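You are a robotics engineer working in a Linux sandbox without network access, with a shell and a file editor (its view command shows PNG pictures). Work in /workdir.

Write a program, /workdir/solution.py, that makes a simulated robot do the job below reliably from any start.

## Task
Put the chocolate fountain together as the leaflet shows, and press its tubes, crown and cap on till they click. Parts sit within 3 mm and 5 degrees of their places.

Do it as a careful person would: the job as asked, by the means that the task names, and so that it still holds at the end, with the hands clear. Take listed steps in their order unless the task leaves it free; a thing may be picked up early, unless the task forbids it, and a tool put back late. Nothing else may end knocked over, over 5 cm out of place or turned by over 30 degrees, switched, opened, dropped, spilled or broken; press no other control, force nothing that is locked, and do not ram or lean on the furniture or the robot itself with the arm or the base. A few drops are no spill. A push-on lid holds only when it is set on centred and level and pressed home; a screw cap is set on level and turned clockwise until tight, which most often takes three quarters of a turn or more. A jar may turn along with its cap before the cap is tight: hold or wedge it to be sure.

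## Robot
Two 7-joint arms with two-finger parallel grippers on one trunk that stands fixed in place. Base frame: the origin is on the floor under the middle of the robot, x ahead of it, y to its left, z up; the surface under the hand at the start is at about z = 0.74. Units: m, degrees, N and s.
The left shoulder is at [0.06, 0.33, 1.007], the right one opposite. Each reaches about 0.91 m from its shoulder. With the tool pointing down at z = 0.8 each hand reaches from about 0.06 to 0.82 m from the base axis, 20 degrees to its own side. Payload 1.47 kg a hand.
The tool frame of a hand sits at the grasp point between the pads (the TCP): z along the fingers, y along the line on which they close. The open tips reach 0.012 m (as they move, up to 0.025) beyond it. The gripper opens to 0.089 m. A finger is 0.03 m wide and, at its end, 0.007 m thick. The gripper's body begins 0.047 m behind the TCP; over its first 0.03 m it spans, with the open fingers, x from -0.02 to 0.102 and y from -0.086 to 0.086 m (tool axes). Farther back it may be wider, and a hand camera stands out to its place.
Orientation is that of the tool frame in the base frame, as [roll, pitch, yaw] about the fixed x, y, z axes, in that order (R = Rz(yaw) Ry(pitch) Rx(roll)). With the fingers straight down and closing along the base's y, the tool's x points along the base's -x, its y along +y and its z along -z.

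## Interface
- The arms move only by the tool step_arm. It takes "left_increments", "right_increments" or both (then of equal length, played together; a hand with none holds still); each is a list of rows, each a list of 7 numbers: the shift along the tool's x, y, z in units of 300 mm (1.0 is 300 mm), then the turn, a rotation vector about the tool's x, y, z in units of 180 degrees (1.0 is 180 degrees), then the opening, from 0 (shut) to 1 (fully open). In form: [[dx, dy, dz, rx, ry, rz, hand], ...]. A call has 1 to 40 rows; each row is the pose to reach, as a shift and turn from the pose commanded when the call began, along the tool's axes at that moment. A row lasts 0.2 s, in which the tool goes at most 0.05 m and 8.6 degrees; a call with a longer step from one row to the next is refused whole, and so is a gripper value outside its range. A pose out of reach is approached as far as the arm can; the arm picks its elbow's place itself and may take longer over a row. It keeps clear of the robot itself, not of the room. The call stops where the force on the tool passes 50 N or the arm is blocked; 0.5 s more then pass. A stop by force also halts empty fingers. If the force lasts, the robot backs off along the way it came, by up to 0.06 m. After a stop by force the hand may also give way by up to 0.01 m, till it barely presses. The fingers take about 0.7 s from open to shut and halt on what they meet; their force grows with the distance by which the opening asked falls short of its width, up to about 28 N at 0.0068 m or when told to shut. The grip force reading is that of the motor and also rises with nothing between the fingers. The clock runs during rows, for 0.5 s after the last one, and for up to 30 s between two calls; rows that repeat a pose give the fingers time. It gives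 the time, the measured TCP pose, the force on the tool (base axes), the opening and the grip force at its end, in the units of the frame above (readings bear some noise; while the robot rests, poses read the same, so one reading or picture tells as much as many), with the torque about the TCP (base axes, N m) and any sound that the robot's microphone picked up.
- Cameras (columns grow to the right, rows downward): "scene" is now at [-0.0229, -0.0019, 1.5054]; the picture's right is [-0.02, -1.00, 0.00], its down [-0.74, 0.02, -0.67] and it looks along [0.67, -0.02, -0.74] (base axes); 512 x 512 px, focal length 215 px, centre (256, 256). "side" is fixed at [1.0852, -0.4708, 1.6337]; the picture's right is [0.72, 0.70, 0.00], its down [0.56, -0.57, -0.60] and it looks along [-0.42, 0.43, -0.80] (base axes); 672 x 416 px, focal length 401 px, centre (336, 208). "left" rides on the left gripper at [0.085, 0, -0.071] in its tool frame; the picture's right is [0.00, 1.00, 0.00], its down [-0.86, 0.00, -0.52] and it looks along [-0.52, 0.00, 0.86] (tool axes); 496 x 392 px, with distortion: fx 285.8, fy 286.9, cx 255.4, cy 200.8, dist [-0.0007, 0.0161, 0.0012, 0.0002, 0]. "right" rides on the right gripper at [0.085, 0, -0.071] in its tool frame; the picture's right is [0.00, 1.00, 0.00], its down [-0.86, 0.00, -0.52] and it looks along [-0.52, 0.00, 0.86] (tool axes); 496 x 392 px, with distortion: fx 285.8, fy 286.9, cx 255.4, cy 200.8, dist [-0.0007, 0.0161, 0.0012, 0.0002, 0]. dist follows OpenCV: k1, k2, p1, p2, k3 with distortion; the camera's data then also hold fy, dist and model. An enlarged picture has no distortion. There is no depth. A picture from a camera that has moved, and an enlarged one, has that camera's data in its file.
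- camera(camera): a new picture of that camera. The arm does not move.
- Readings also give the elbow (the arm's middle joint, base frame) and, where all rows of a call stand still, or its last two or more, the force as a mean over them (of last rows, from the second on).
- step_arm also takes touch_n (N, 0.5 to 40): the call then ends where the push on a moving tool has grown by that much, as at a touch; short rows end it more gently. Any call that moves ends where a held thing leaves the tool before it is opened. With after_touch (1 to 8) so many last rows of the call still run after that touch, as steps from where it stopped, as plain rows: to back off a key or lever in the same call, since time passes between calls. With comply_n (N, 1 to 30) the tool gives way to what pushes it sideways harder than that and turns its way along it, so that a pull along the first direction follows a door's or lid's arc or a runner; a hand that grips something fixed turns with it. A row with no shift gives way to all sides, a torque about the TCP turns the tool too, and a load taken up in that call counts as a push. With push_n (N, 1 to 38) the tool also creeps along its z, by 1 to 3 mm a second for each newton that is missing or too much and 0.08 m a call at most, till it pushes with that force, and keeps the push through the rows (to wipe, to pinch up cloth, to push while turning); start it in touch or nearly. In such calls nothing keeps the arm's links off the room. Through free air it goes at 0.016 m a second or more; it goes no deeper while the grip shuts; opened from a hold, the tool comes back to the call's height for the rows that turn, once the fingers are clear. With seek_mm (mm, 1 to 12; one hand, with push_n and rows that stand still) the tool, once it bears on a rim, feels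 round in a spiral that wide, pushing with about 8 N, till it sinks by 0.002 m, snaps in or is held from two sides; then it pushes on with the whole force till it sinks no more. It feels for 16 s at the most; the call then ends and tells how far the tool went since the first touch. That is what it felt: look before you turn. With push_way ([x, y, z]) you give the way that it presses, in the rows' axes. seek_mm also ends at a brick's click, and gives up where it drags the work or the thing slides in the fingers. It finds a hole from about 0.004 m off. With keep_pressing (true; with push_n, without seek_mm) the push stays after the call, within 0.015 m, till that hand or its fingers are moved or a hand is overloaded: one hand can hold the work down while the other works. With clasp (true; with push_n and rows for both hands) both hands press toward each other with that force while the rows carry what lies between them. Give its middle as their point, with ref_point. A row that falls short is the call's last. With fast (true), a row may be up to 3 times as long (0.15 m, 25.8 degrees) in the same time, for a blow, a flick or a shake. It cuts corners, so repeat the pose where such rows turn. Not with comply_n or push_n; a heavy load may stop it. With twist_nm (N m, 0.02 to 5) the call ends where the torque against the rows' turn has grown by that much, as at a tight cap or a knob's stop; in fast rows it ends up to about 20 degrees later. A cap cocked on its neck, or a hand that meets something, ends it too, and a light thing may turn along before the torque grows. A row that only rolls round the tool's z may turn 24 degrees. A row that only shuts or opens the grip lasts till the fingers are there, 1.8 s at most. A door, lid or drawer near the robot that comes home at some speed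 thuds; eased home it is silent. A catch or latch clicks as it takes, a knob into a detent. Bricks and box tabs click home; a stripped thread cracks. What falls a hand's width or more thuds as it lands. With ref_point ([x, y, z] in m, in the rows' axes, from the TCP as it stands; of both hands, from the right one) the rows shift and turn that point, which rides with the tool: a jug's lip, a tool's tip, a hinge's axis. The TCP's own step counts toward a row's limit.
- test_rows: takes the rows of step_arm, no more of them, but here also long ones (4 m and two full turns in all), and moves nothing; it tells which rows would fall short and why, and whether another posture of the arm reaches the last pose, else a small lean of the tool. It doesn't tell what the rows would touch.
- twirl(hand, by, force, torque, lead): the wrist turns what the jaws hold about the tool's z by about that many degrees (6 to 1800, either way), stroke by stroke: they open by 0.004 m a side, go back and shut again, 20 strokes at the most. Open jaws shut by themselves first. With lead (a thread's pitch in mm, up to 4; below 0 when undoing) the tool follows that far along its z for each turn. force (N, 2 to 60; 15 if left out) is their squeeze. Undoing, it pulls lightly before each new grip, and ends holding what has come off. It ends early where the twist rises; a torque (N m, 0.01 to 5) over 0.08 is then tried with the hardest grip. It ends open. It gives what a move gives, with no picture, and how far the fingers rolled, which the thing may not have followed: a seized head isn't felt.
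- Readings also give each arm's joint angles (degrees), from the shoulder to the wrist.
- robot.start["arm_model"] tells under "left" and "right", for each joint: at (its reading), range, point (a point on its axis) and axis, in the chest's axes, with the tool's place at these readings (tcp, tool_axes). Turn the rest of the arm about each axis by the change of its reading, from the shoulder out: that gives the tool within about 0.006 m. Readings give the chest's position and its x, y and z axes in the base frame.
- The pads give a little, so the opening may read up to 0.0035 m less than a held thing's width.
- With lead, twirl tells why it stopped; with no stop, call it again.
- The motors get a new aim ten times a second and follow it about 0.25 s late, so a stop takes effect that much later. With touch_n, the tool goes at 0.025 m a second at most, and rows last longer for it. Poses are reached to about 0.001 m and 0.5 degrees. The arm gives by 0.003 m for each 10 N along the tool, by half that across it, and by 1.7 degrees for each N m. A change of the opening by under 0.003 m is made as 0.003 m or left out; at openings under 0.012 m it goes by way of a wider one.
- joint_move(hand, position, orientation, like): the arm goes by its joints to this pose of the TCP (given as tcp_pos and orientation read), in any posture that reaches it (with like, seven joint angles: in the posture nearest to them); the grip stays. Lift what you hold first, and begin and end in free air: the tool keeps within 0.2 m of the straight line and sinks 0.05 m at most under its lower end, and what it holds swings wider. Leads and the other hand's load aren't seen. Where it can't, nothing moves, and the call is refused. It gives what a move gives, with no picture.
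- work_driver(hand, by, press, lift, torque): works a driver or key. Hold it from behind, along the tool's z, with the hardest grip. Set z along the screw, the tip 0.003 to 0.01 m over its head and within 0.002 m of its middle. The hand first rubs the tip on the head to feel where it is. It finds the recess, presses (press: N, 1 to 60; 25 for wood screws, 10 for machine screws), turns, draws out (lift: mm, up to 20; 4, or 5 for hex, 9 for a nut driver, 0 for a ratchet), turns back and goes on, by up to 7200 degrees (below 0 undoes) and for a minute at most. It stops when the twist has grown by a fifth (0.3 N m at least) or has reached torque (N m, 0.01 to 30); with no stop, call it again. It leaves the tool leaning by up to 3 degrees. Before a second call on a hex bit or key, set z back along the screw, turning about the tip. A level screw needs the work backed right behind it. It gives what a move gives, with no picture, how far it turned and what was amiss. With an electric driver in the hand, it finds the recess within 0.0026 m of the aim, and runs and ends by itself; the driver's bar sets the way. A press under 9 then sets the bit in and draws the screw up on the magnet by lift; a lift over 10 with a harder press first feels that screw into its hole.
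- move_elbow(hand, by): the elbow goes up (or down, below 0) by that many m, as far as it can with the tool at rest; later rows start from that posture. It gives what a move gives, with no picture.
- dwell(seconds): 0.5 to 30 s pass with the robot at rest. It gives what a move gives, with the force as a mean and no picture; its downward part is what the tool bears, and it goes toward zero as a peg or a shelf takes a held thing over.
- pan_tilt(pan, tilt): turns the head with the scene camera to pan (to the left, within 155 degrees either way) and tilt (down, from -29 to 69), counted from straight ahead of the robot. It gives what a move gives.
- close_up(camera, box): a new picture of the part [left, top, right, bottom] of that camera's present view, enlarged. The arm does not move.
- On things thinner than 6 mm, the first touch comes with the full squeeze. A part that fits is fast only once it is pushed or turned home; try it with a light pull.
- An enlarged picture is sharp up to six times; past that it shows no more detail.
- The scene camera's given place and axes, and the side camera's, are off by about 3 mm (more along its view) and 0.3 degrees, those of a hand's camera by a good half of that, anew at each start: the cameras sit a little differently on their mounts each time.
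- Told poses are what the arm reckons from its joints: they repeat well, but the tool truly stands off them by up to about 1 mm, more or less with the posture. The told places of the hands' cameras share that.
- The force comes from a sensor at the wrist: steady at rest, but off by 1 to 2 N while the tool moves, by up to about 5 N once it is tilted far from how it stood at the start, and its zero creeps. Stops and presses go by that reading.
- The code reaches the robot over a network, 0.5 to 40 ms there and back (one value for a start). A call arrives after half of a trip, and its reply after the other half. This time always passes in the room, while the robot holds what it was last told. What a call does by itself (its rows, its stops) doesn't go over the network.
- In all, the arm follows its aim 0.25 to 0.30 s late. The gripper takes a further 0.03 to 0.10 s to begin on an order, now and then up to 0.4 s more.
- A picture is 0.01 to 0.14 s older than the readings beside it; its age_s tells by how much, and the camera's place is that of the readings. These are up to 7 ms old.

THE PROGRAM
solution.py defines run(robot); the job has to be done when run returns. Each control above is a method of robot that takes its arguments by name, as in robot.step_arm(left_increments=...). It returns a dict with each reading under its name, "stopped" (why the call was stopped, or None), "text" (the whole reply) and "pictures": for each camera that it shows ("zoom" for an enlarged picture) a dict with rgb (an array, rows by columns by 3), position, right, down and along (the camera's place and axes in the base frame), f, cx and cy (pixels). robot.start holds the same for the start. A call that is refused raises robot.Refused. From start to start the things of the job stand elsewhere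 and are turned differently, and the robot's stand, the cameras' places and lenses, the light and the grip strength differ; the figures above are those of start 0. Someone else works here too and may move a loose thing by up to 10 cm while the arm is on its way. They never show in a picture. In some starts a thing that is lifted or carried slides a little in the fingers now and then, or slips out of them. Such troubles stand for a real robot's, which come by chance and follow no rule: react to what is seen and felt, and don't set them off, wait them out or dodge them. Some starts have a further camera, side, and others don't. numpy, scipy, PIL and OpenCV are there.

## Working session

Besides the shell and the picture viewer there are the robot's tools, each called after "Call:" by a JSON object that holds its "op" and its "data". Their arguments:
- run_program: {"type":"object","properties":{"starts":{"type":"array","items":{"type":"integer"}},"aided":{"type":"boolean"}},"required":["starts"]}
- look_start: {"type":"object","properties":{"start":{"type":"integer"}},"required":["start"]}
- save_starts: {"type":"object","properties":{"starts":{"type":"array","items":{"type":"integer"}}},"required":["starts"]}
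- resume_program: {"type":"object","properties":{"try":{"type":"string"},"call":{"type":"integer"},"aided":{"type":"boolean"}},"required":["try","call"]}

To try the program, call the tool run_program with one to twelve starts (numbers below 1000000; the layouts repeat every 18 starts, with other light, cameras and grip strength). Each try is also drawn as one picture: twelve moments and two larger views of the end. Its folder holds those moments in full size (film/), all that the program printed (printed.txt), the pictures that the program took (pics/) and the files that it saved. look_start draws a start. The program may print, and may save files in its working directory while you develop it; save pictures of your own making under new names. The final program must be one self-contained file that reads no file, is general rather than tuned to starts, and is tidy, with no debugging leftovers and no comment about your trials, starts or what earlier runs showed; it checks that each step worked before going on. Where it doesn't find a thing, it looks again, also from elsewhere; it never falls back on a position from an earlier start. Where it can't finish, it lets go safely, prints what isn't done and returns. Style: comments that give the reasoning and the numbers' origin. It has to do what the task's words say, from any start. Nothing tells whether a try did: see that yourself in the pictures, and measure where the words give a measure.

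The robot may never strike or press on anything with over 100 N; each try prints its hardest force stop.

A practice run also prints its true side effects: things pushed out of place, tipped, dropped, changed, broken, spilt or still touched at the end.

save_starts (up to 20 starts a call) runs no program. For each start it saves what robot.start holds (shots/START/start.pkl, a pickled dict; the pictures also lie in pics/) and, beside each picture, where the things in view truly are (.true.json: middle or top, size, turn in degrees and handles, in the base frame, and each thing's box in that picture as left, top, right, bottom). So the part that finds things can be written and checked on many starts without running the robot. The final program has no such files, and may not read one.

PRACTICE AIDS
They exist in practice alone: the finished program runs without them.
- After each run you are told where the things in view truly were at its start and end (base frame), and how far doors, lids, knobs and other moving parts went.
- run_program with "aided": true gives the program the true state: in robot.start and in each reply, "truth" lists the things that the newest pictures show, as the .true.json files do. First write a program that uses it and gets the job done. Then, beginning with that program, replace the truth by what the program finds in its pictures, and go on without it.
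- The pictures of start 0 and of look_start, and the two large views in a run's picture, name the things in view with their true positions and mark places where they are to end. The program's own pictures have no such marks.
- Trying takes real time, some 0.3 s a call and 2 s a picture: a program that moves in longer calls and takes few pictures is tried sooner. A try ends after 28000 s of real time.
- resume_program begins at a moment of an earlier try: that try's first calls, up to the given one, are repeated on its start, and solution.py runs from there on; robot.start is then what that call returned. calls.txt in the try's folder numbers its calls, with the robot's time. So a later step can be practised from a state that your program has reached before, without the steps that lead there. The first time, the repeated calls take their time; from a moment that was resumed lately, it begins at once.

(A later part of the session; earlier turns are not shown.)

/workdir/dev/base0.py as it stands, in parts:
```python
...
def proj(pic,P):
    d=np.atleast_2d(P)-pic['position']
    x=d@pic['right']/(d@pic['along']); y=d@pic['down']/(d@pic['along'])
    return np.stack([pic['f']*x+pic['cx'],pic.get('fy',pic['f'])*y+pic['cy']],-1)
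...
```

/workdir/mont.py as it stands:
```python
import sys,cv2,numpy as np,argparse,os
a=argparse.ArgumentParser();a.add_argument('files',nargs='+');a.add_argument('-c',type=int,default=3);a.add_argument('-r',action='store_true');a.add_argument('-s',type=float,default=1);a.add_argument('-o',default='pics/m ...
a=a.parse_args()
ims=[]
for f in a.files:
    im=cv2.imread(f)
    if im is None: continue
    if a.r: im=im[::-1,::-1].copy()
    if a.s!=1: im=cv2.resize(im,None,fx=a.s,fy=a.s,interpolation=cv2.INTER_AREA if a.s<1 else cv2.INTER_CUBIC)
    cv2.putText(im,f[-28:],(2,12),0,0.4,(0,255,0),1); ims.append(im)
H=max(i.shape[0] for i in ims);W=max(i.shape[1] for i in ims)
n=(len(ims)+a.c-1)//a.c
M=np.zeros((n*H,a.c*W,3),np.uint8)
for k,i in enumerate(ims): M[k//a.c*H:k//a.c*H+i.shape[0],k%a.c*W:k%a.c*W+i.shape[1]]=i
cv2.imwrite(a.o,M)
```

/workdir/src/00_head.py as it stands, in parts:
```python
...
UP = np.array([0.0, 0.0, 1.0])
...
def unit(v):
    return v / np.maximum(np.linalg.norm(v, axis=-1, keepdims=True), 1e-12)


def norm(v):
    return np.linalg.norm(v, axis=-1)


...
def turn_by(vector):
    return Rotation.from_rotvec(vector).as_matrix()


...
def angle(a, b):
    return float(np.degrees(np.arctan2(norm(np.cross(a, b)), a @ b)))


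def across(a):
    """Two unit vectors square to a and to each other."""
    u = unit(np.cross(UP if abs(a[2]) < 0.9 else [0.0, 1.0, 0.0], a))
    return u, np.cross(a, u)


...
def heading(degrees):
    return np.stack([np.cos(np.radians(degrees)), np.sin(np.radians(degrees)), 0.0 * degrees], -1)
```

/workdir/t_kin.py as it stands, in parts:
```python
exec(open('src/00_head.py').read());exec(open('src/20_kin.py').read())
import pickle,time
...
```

View /workdir/pics/m.png

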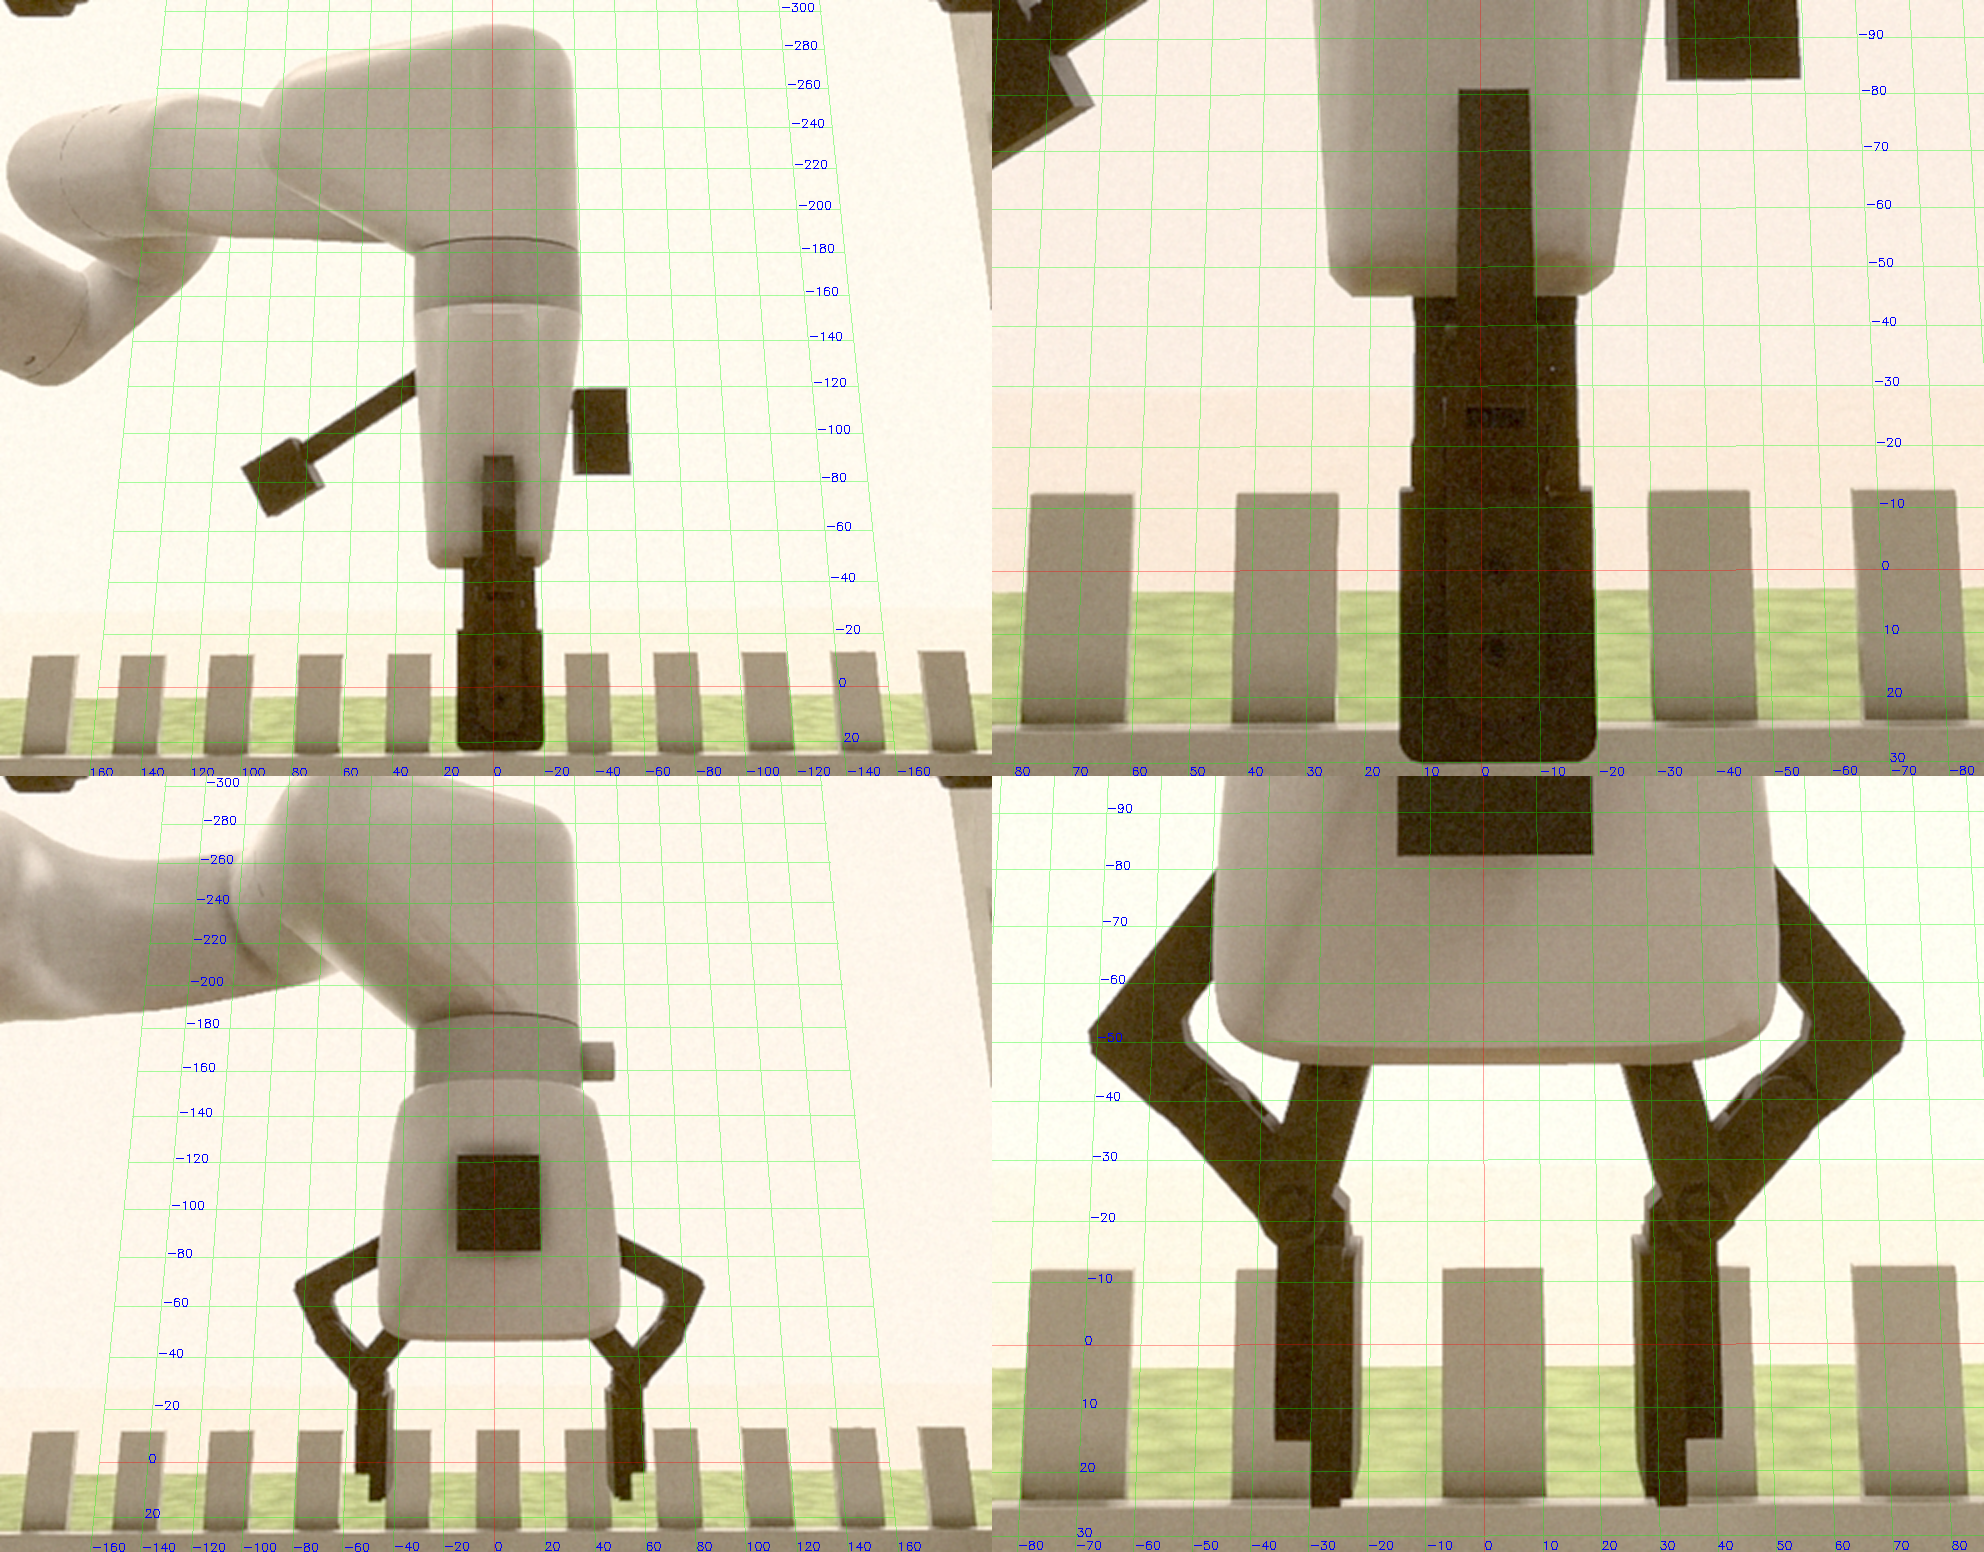

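View /workdir/pics/m2.png

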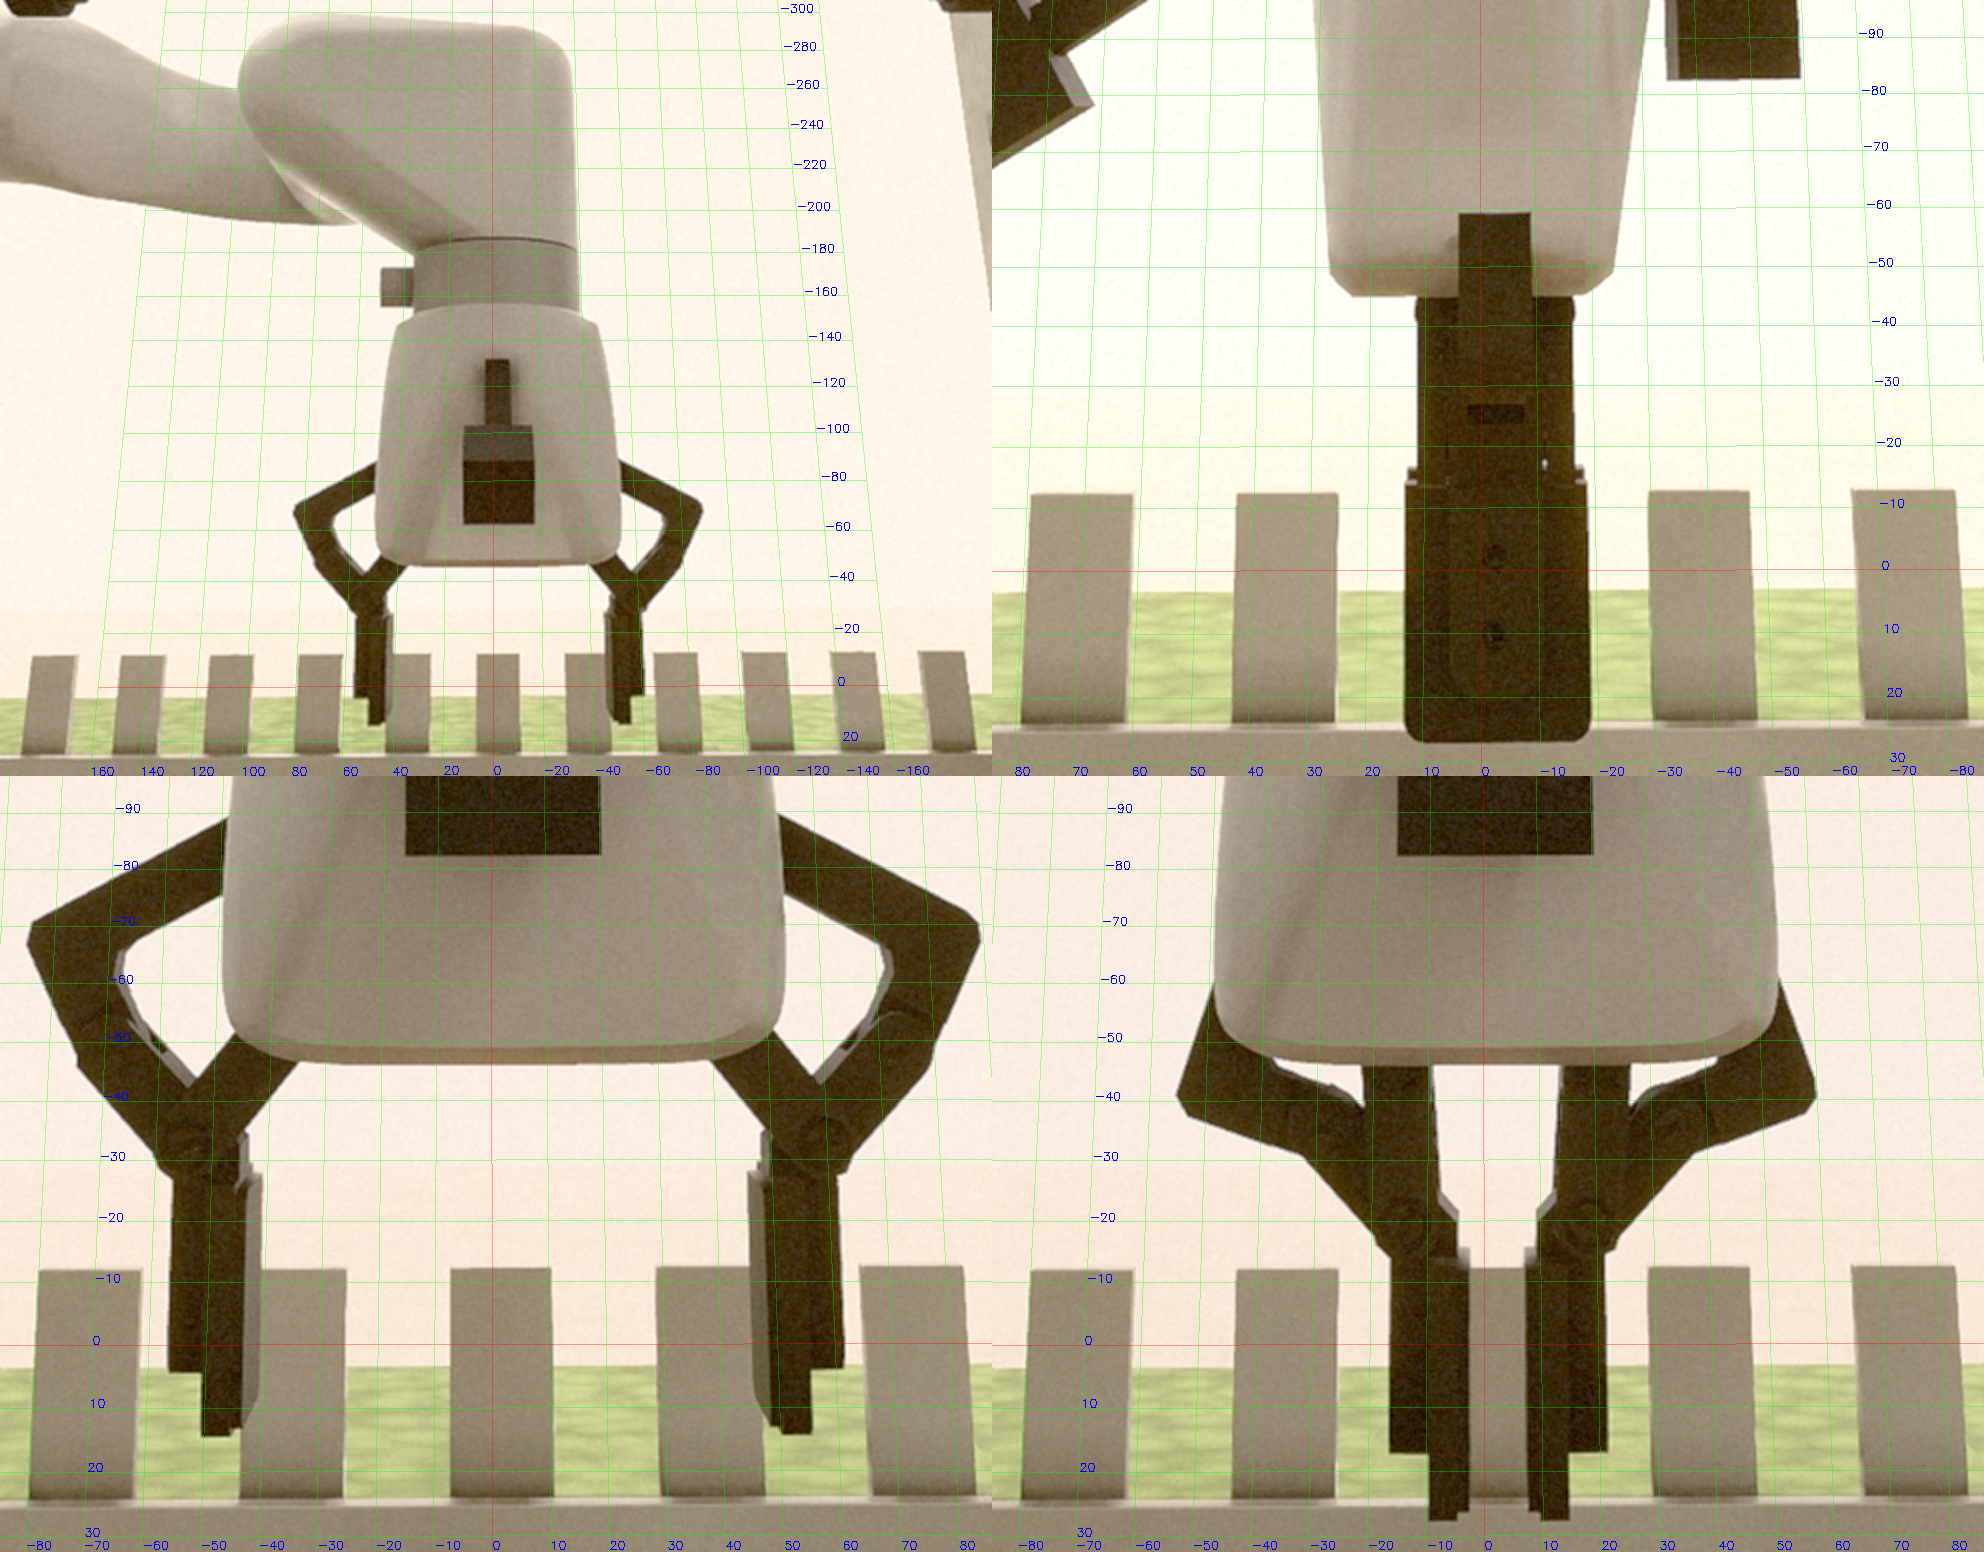

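```bash
cd /workdir && cat > dev/shape0.py <<'E'
class Shape:
    def __init__(self, profile):
        self.rz = np.array(profile, float) / 1000
        self.step = np.roll(self.rz, -1, 0) - self.rz
        self.normal = unit(self.step[:, ::-1] * [1, -1])
        self.real = self.rz[:, 0] + np.roll(self.rz[:, 0], -1) > 0
        self.radius, self.height = self.rz.max(0)

    def blocks(self, points, eye):
        d = eye - points
        (nr, nz), start, step = self.normal[self.real].T, self.rz[self.real], self.step[self.real]
        k0 = nr * start[:, 0] + nz * (start[:, 1] - points[:, 2:])
        k1 = -nz * d[:, 2:]
        dd, pd, pp = ((a[:, :2] * b[:, :2]).sum(1, keepdims=True) for a, b in ((d, d), (points, d), (points, points)))
        a, b, c = nr ** 2 * dd - k1 ** 2, nr ** 2 * pd - k0 * k1, nr ** 2 * pp - k0 ** 2
        hit = np.zeros(len(points), bool)
        with np.errstate(invalid="ignore", divide="ignore"):
            root = np.sqrt(np.where(np.abs(nr) < 1e-6, 0, b * b - a * c))
            for t in ((-b - root) / a, (-b + root) / a):
                r = np.sqrt(pp + 2 * pd * t + dd * t * t) - start[:, 0]
                z = points[:, 2:] + t * d[:, 2:] - start[:, 1]
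                s = (r * step[:, 0] + z * step[:, 1]) / (step ** 2).sum(1)
                hit |= ((t > 0) & (t < 1) & (s >= 0) & (s <= 1) & (np.abs(r * nr + z * nz) < 1e-5)).any(1)
        return hit

    def samples(self, eye, spacing):
        """(vertex index, fraction along the segment, phi, is_circle)"""
        rho, bearing = np.hypot(eye[0], eye[1]), np.arctan2(eye[1], eye[0])
        S=[]
        for i,(r,z) in enumerate(self.rz):
            if r>0:
                n=int(np.clip(2*np.pi*r/spacing,12,90))
                S+=[(i,0,bearing+2*np.pi*(k+.5)/n,1) for k in range(n)]
            nr,nz=self.normal[i]
            if self.real[i] and abs(nr)>1e-6:
                c=(r-nz*(eye[2]-z)/nr)/rho
                n=int(np.clip(norm(self.step[i])/spacing,0,40))
                if abs(c)<1:
                    S+=[(i,(k+.5)/n,bearing+s*np.arccos(c),0) for k in range(n) for s in (1,-1)]
        S=np.array(S); P,T,N=self.at(S)
        return S[~self.blocks(P+5e-5*N,eye)]
    def at(self,S):
        i=S[:,0].astype(int); c,s=np.cos(S[:,2]),np.sin(S[:,2]); circ=S[:,3:]>0
        f=lambda rz: np.stack([rz[:,0]*c,rz[:,0]*s,rz[:,1]],1)
        P=f(self.rz[i]+S[:,1:2]*self.step[i])
        T=np.where(circ,np.stack([-s,c,0*s],1),f(unit(self.step[i])))
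        N=f(np.where(circ,unit(self.normal[i]+self.normal[i-1]),self.normal[i]))
        return P,T,N
E
cat > meas.py <<'E'
exec(open('src/00_head.py').read());exec(open('dev/shape0.py').read())
import pickle,sys,glob
from scipy.optimize import least_squares
np.set_printoptions(precision=2,suppress=True,linewidth=160)
def proj(pic,P,off=0):
    d=P-pic['position']-off; z=d@pic['along']
    return np.stack([pic['f']*(d@pic['right'])/z+pic['cx']-.5,pic['f']*(d@pic['down'])/z+pic['cy']-.5],-1)
def frame(a): u,v=across(a); return np.stack([u,v,a],1)
def edges(pic,uv,n,L):
    if 'im' not in pic: pic['im']=cv2.GaussianBlur(pic['rgb'].astype(np.float32),(0,0),0.7)
    s=np.arange(-L-1,L+1.01,.5); t=n[:,::-1]*[1,-1]; prof=0
    for k in (-2,-1,0,1,2):
        m=(uv[:,None]+s[None,:,None]*n[:,None]+k*t[:,None]).astype(np.float32)
        prof=prof+cv2.remap(pic['im'],m[...,0],m[...,1],cv2.INTER_CUBIC,borderMode=cv2.BORDER_REPLICATE)/5
    g=norm(prof[:,2:]-prof[:,:-2]); s=s[1:-1]
    pk=(g[:,1:-1]>=g[:,:-2])&(g[:,1:-1]>g[:,2:])&(g[:,1:-1]>3.5)
    sc=np.where(pk,np.minimum(g[:,1:-1],25)*np.exp(-(s[1:-1]/L)**2*1.5),0)
    j=sc.argmax(1)+1; i=np.arange(len(j)); a,b,c=g[i,j-1],g[i,j],g[i,j+1]
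    d=s[j]+.5*.5*(a-c)/np.minimum(a-2*b+c,-1e-6)
    return d,(sc.max(1)>0)*np.minimum(b/15,1)
def measure(name,prof,par,fixed,groups,Ls=(14,10,7,5,4,3,2.5,2,2,2),lock=2):
    """groups: list of (files, centre, axis)"""
    keys=[k for k in par if k not in fixed]; x0=np.array([par[k] for k in keys],float)
    def shape(x): return Shape(eval(prof,{**par,**dict(zip(keys,x))}))
    V=[]
    for files,c,a in groups:
        a=unit(np.array(a,float))
        for f in files:
            V.append(dict(pic=pickle.load(open(f,'rb')),o=np.array(c)-a*shape(x0).height/2,F=frame(a),up=abs(a[2])>.99))
    x=np.concatenate([x0,np.zeros(5*len(V))]); K=len(keys)
    def pose(x,k):
        v=V[k]; d=x[K+5*k:K+5*k+5]; F=v['F']@turn_by([d[3]*.02,d[4]*.02,0]); h=shape(x0).height/2
        return v['o']+d[:3]/1000+h*(v['F'][:,2]-F[:,2]),F
    for it,L in enumerate(Ls):
        sh=shape(x[:K]); M=[]
        for k,v in enumerate(V):
            o,F=pose(x,k); pic=v['pic']; mm=norm(o-pic['position'])/pic['f']
            S=sh.samples((pic['position']-o)@F,6*mm); P,T,_=sh.at(S); uv=proj(pic,P@F.T+o); t=unit(proj(pic,(P+1e-5*T)@F.T+o)-uv); n=t[:,::-1]*[1,-1]
            if it==0:
                im=cv2.GaussianBlur(pic['rgb'].astype(np.float32),(0,0),1.5); gx,gy=cv2.Sobel(im,-1,1,0)/8,cv2.Sobel(im,-1,0,1)/8
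                xx,yy,xy=(gx*gx).sum(2),(gy*gy).sum(2),(gx*gy).sum(2); C=cv2.GaussianBlur((xx-yy)/(xx+yy+30),(0,0),2); Sn=cv2.GaussianBlur(2*xy/(xx+yy+30),(0,0),2)
                g=np.stack(np.meshgrid(np.arange(-50,51,2),np.arange(-50,51,2)),-1).reshape(-1,2); q=np.round(uv[None]+g[:,None]).astype(int); q=np.clip(q,0,[im.shape[1]-1,im.shape[0]-1])
                sc=(C[q[...,1],q[...,0]]*(n[:,0]**2-n[:,1]**2)+Sn[q[...,1],q[...,0]]*2*n[:,0]*n[:,1]).sum(1); b=g[sc.argmax()]
                x[K+5*k:K+5*k+3]+=1000*(b[0]*pic['right']+b[1]*pic['down'])*((o-pic['position'])@pic['along'])/pic['f']; uv=uv+b
            d,w=edges(pic,uv,n,L); H,W=pic['rgb'].shape[:2]; w=w*((uv>3)&(uv<[W-4,H-4])).all(1)
            M.append((S,uv+d[:,None]*n,n,w,uv))
        def res(x):
            sh=shape(x[:K]); r=[(x[:K]-x0)*(30 if it<lock else 0.3)]
            for k,v in enumerate(V):
                o,F=pose(x,k); S,e,n,w,_=M[k]; rr=((proj(v['pic'],sh.at(S)[0]@F.T+o)-e)*n).sum(1); c=L/5
                r.append(np.sqrt(w)*np.sign(rr)*c*np.sqrt(np.log1p((rr/c)**2))); d=x[K+5*k:K+5*k+5]; r.append(d*np.array([.2,.2,.2,*([20,20] if v['up'] else [.1,.1])])*(10 if it<4 else 1))
            return np.concatenate(r)
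        sol=least_squares(res,x,max_nfev=8); x=sol.x
    sd=np.sqrt(np.diag(np.linalg.inv(sol.jac.T@sol.jac)))*.4
    print(name,' '.join('%s=%.2f(%.2f)'%(k,a,b) for k,a,b in zip(keys,x,sd)))
    ims=[]
    for k,v in enumerate(V):
        o,F=pose(x,k); print('   ',x[K+5*k:K+5*k+5],'tilt %.2f'%angle(F[:,2],UP))
        im=cv2.resize(v['pic']['rgb'][...,::-1],None,fx=2,fy=2,interpolation=cv2.INTER_CUBIC); S,e,n,w,_=M[k]; uv=proj(v['pic'],shape(x[:K]).at(S)[0]@F.T+o)
        for p,ww,rr in zip(uv,w,((uv-e)*n).sum(1)): cv2.circle(im,tuple(np.round((p*2+.5)*16).astype(int)),20,(0,255,0) if ww>0 and abs(rr)<.8 else (255,0,0),-1,cv2.LINE_AA,4)
        ims.append(im[::-1,::-1]); cv2.imwrite(f'pics/meas_{name}_{k}.png',ims[-1])
def ax(az,tilt): return heading(float(az))*np.sin(np.radians(tilt))+UP*np.cos(np.radians(tilt))
E
cat > meas1.py <<'E'
exec(open('meas.py').read())
D='runs/004_start0/'; G=lambda s: sorted(glob.glob(D+s+'*.pkl'))
TUBE='[(rs,zs),(rs,c1),(rs+c1,0),(r,0),(r,zf),(rf,zf),(rf,zg),(r2,zg),(r2,zh-c2),(r2-c2,zh),(rp,zh),(rp,H-c3),(rp-c3,H),(rb,H),(rb,zb)]'
w=sys.argv[1]
if 't' in w:
  measure('long',TUBE,dict(rs=21,zs=15,c1=1,r=25,r2=25,zf=47,zg=50,rf=29,zh=68,c2=1,rp=18,H=84,c3=1,rb=10,zb=25),['rf'],[(G('long_tower'),[0.781,0.412,0.768],ax(222,85))])
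  measure('med',TUBE,dict(rs=18,zs=15,c1=1,r=22,r2=22,zf=37,zg=40,rf=26,zh=57,c2=1,rp=15,H=72,c3=1,rb=10,zb=25),['rf'],[(G('medium_tower'),[0.676,0.068,0.766],ax(-1,90))])
  measure('short',TUBE,dict(rs=15,zs=15,c1=1,r=19,r2=19,zf=27,zg=30,rf=23,zh=48,c2=1,rp=13,H=62,c3=1,rb=10,zb=25),['rf'],[(G('short_tower'),[0.728,0.183,0.762],ax(105,103))])
TIER='[(ri,zi),(R-3,0),(R,0),(r1,z1),(rc,z2),(rc,H),(ri,H)]'
if 'r' in w:
  measure('ltier',TIER,dict(ri=26,zi=24,R=72,r1=56,z1=18,rc=29,z2=26,H=38),['R'],[(G('large_tier'),[0.606,-0.182,0.759],UP)])
  measure('mtier',TIER,dict(ri=23,zi=21,R=58,r1=47,z1=16,rc=26,z2=23,H=35),['R'],[(G('medium_tier'),[0.449,-0.391,0.757],UP)])
  measure('stier',TIER,dict(ri=19.5,zi=18,R=45,r1=37,z1=14,rc=23,z2=20,H=32),['R'],[(G('small_tier'),[0.675,-0.34,0.756],UP)])
  measure('crown','[(rb,zs),(rs,zs),(rs,0),(r,0),(r,z1),(R,H),(R2,H),(r3,z3),(rb,z3)]',dict(rb=10,zs=15,rs=13,r=17,z1=18,R=28,H=33,R2=25,r3=14,z3=18),['R'],[(G('crown'),[0.779,-0.407,0.7565],UP)])
if 'b' in w:
  measure('base','[(0,z0),(r0,z0),(R,z1),(R,z2),(r3,z3),(rp,z3),(rp,zp),(rh,zp),(rh,zh-c),(rh-c,zh),(rn,zh),(rn,H-c2),(rn-c2,H),(0,H)]',dict(z0=3,r0=77,R=80,z1=6,z2=46,r3=58,z3=76,rp=55,zp=80,rh=12,zh=94,c=1,rn=4,c2=1,H=124),['R','H'],[(G('fountain_base'),[0.497,0.004,0.802],UP)])
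  measure('basin','[(rb,0),(r0,0),(R,H),(R2,H),(r3,z3),(rs,z3),(rs,zs),(rp,zs),(rp,zp-c),(rp-c,zp),(rb,zp)]',dict(rb=12.5,r0=92,R=100,H=36,R2=97,r3=92,z3=4,rs=26,zs=8,rp=20.5,zp=22,c=1),['R','H'],[(G('fountain_basin'),[0.547,0.324,0.758],UP)])
E
time python3 meas1.py trb; python3 mont.py -s 0.66 -c 3 pics/meas_{long,med,short}_?.png pics/meas_crown_?.png pics/meas_ltier_0.png;  python3 mont.py -o pics/m2.png -s 0.66 -c 3 pics/meas_bas*_?.png pics/meas_stier_0.png
```

```text
long rs=21.00(1.33) zs=15.00(1.33) c1=1.00(1.33) r=24.99(0.02) r2=25.02(0.02) zf=48.08(0.05) zg=52.17(0.06) zh=70.19(0.07) c2=0.63(0.01) rp=17.38(0.02) H=84.20(0.07) c3=-0.01(0.02) rb=10.38(0.02) zb=25.00(1.33)
    [0.59 1.57 2.03 0.33 0.27] tilt 85.38
    [1.46 1.52 1.23 0.33 0.26] tilt 85.38
med rs=18.88(0.02) zs=15.06(0.08) c1=0.01(0.01) r=22.01(0.02) r2=21.97(0.05) zf=35.34(0.04) zg=39.40(0.05) zh=57.00(1.33) c2=1.00(1.33) rp=15.44(0.05) H=70.01(0.10) c3=0.08(0.10) rb=9.89(0.05) zb=21.92(0.22)
    [1.11 1.3  1.36 0.19 0.04] tilt 90.21
    [ 2.17  1.31  1.05 -0.81 -0.16] tilt 89.07
short rs=16.02(0.06) zs=15.00(1.33) c1=1.03(0.02) r=19.00(0.02) r2=18.98(0.02) zf=26.00(0.03) zg=30.05(0.03) zh=47.44(0.04) c2=0.01(0.02) rp=13.56(0.02) H=62.03(0.06) c3=1.19(0.03) rb=10.00(1.33) zb=25.00(1.33)
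    [-0.3   1.    2.06 -0.02 -6.45] tilt 102.87
    [ 0.83  0.86  1.25 -0.06 -6.38] tilt 102.82
ltier ri=25.44(0.02) zi=23.02(0.07) r1=56.07(0.03) z1=18.55(0.05) rc=29.63(0.02) z2=25.97(0.06) H=38.21(0.05)
    [ 1.55 -1.48 -0.39 -0.06  0.02] tilt 0.07
    [ 1.33 -1.48 -0.63 -0.03  0.  ] tilt 0.03
mtier ri=22.47(0.01) zi=20.07(0.09) r1=46.45(0.02) z1=16.48(0.07) rc=26.61(0.02) z2=22.92(0.08) H=35.24(0.07)
    [ 0.71 -1.25  0.1  -0.04  0.01] tilt 0.04
    [ 0.73 -1.43 -0.26 -0.02  0.02] tilt 0.03
stier ri=19.48(0.02) zi=17.18(0.06) r1=37.49(0.02) z1=14.33(0.04) rc=23.63(0.02) z2=19.84(0.05) H=32.20(0.05)
    [ 1.7  -1.71 -0.31 -0.06  0.01] tilt 0.07
    [ 1.73 -1.48 -0.65 -0.03  0.02] tilt 0.04
crown rb=10.38(0.01) zs=16.05(0.06) rs=14.34(0.04) r=16.99(0.02) z1=17.01(0.03) H=32.01(0.04) R2=24.54(0.02) r3=13.98(0.01) z3=19.01(0.04)
    [ 0.47 -1.06  0.39 -0.06  0.01] tilt 0.07
    [ 0.66 -0.86  0.11 -0.02  0.  ] tilt 0.03
base z0=4.62(0.65) r0=76.30(0.90) z1=7.48(0.11) z2=48.81(0.13) r3=58.15(0.03) z3=79.81(0.05) rp=58.17(0.03) zp=79.90(0.04) rh=12.41(0.01) zh=93.92(0.03) c=1.45(0.01) rn=4.01(0.01) c2=0.97(0.02)
    [ 0.66  1.5   1.6   0.03 -0.03] tilt 0.05
    [-0.27  1.41  1.71  0.04 -0.02] tilt 0.05
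    [ 1.04  1.51  1.01  0.01 -0.02] tilt 0.02
    [0.67 1.43 1.23 0.03 0.02] tilt 0.04
basin rb=13.03(0.01) r0=87.51(0.21) R2=96.80(0.02) r3=91.68(1.08) z3=7.85(0.07) rs=28.04(0.02) zs=6.09(0.08) rp=20.41(0.02) zp=21.84(0.06) c=0.00(0.01)
    [ 0.57  1.3   1.71  0.01 -0.04] tilt 0.05
    [ 0.63  1.24  1.71  0.01 -0.01] tilt 0.02
    [ 1.52  1.74  0.86  0.   -0.  ] tilt 0.00
    [ 1.45  1.69  1.06  0.01 -0.01] tilt 0.02
real	0m16.905s
user	0m30.972s
sys	0m0.325s
```

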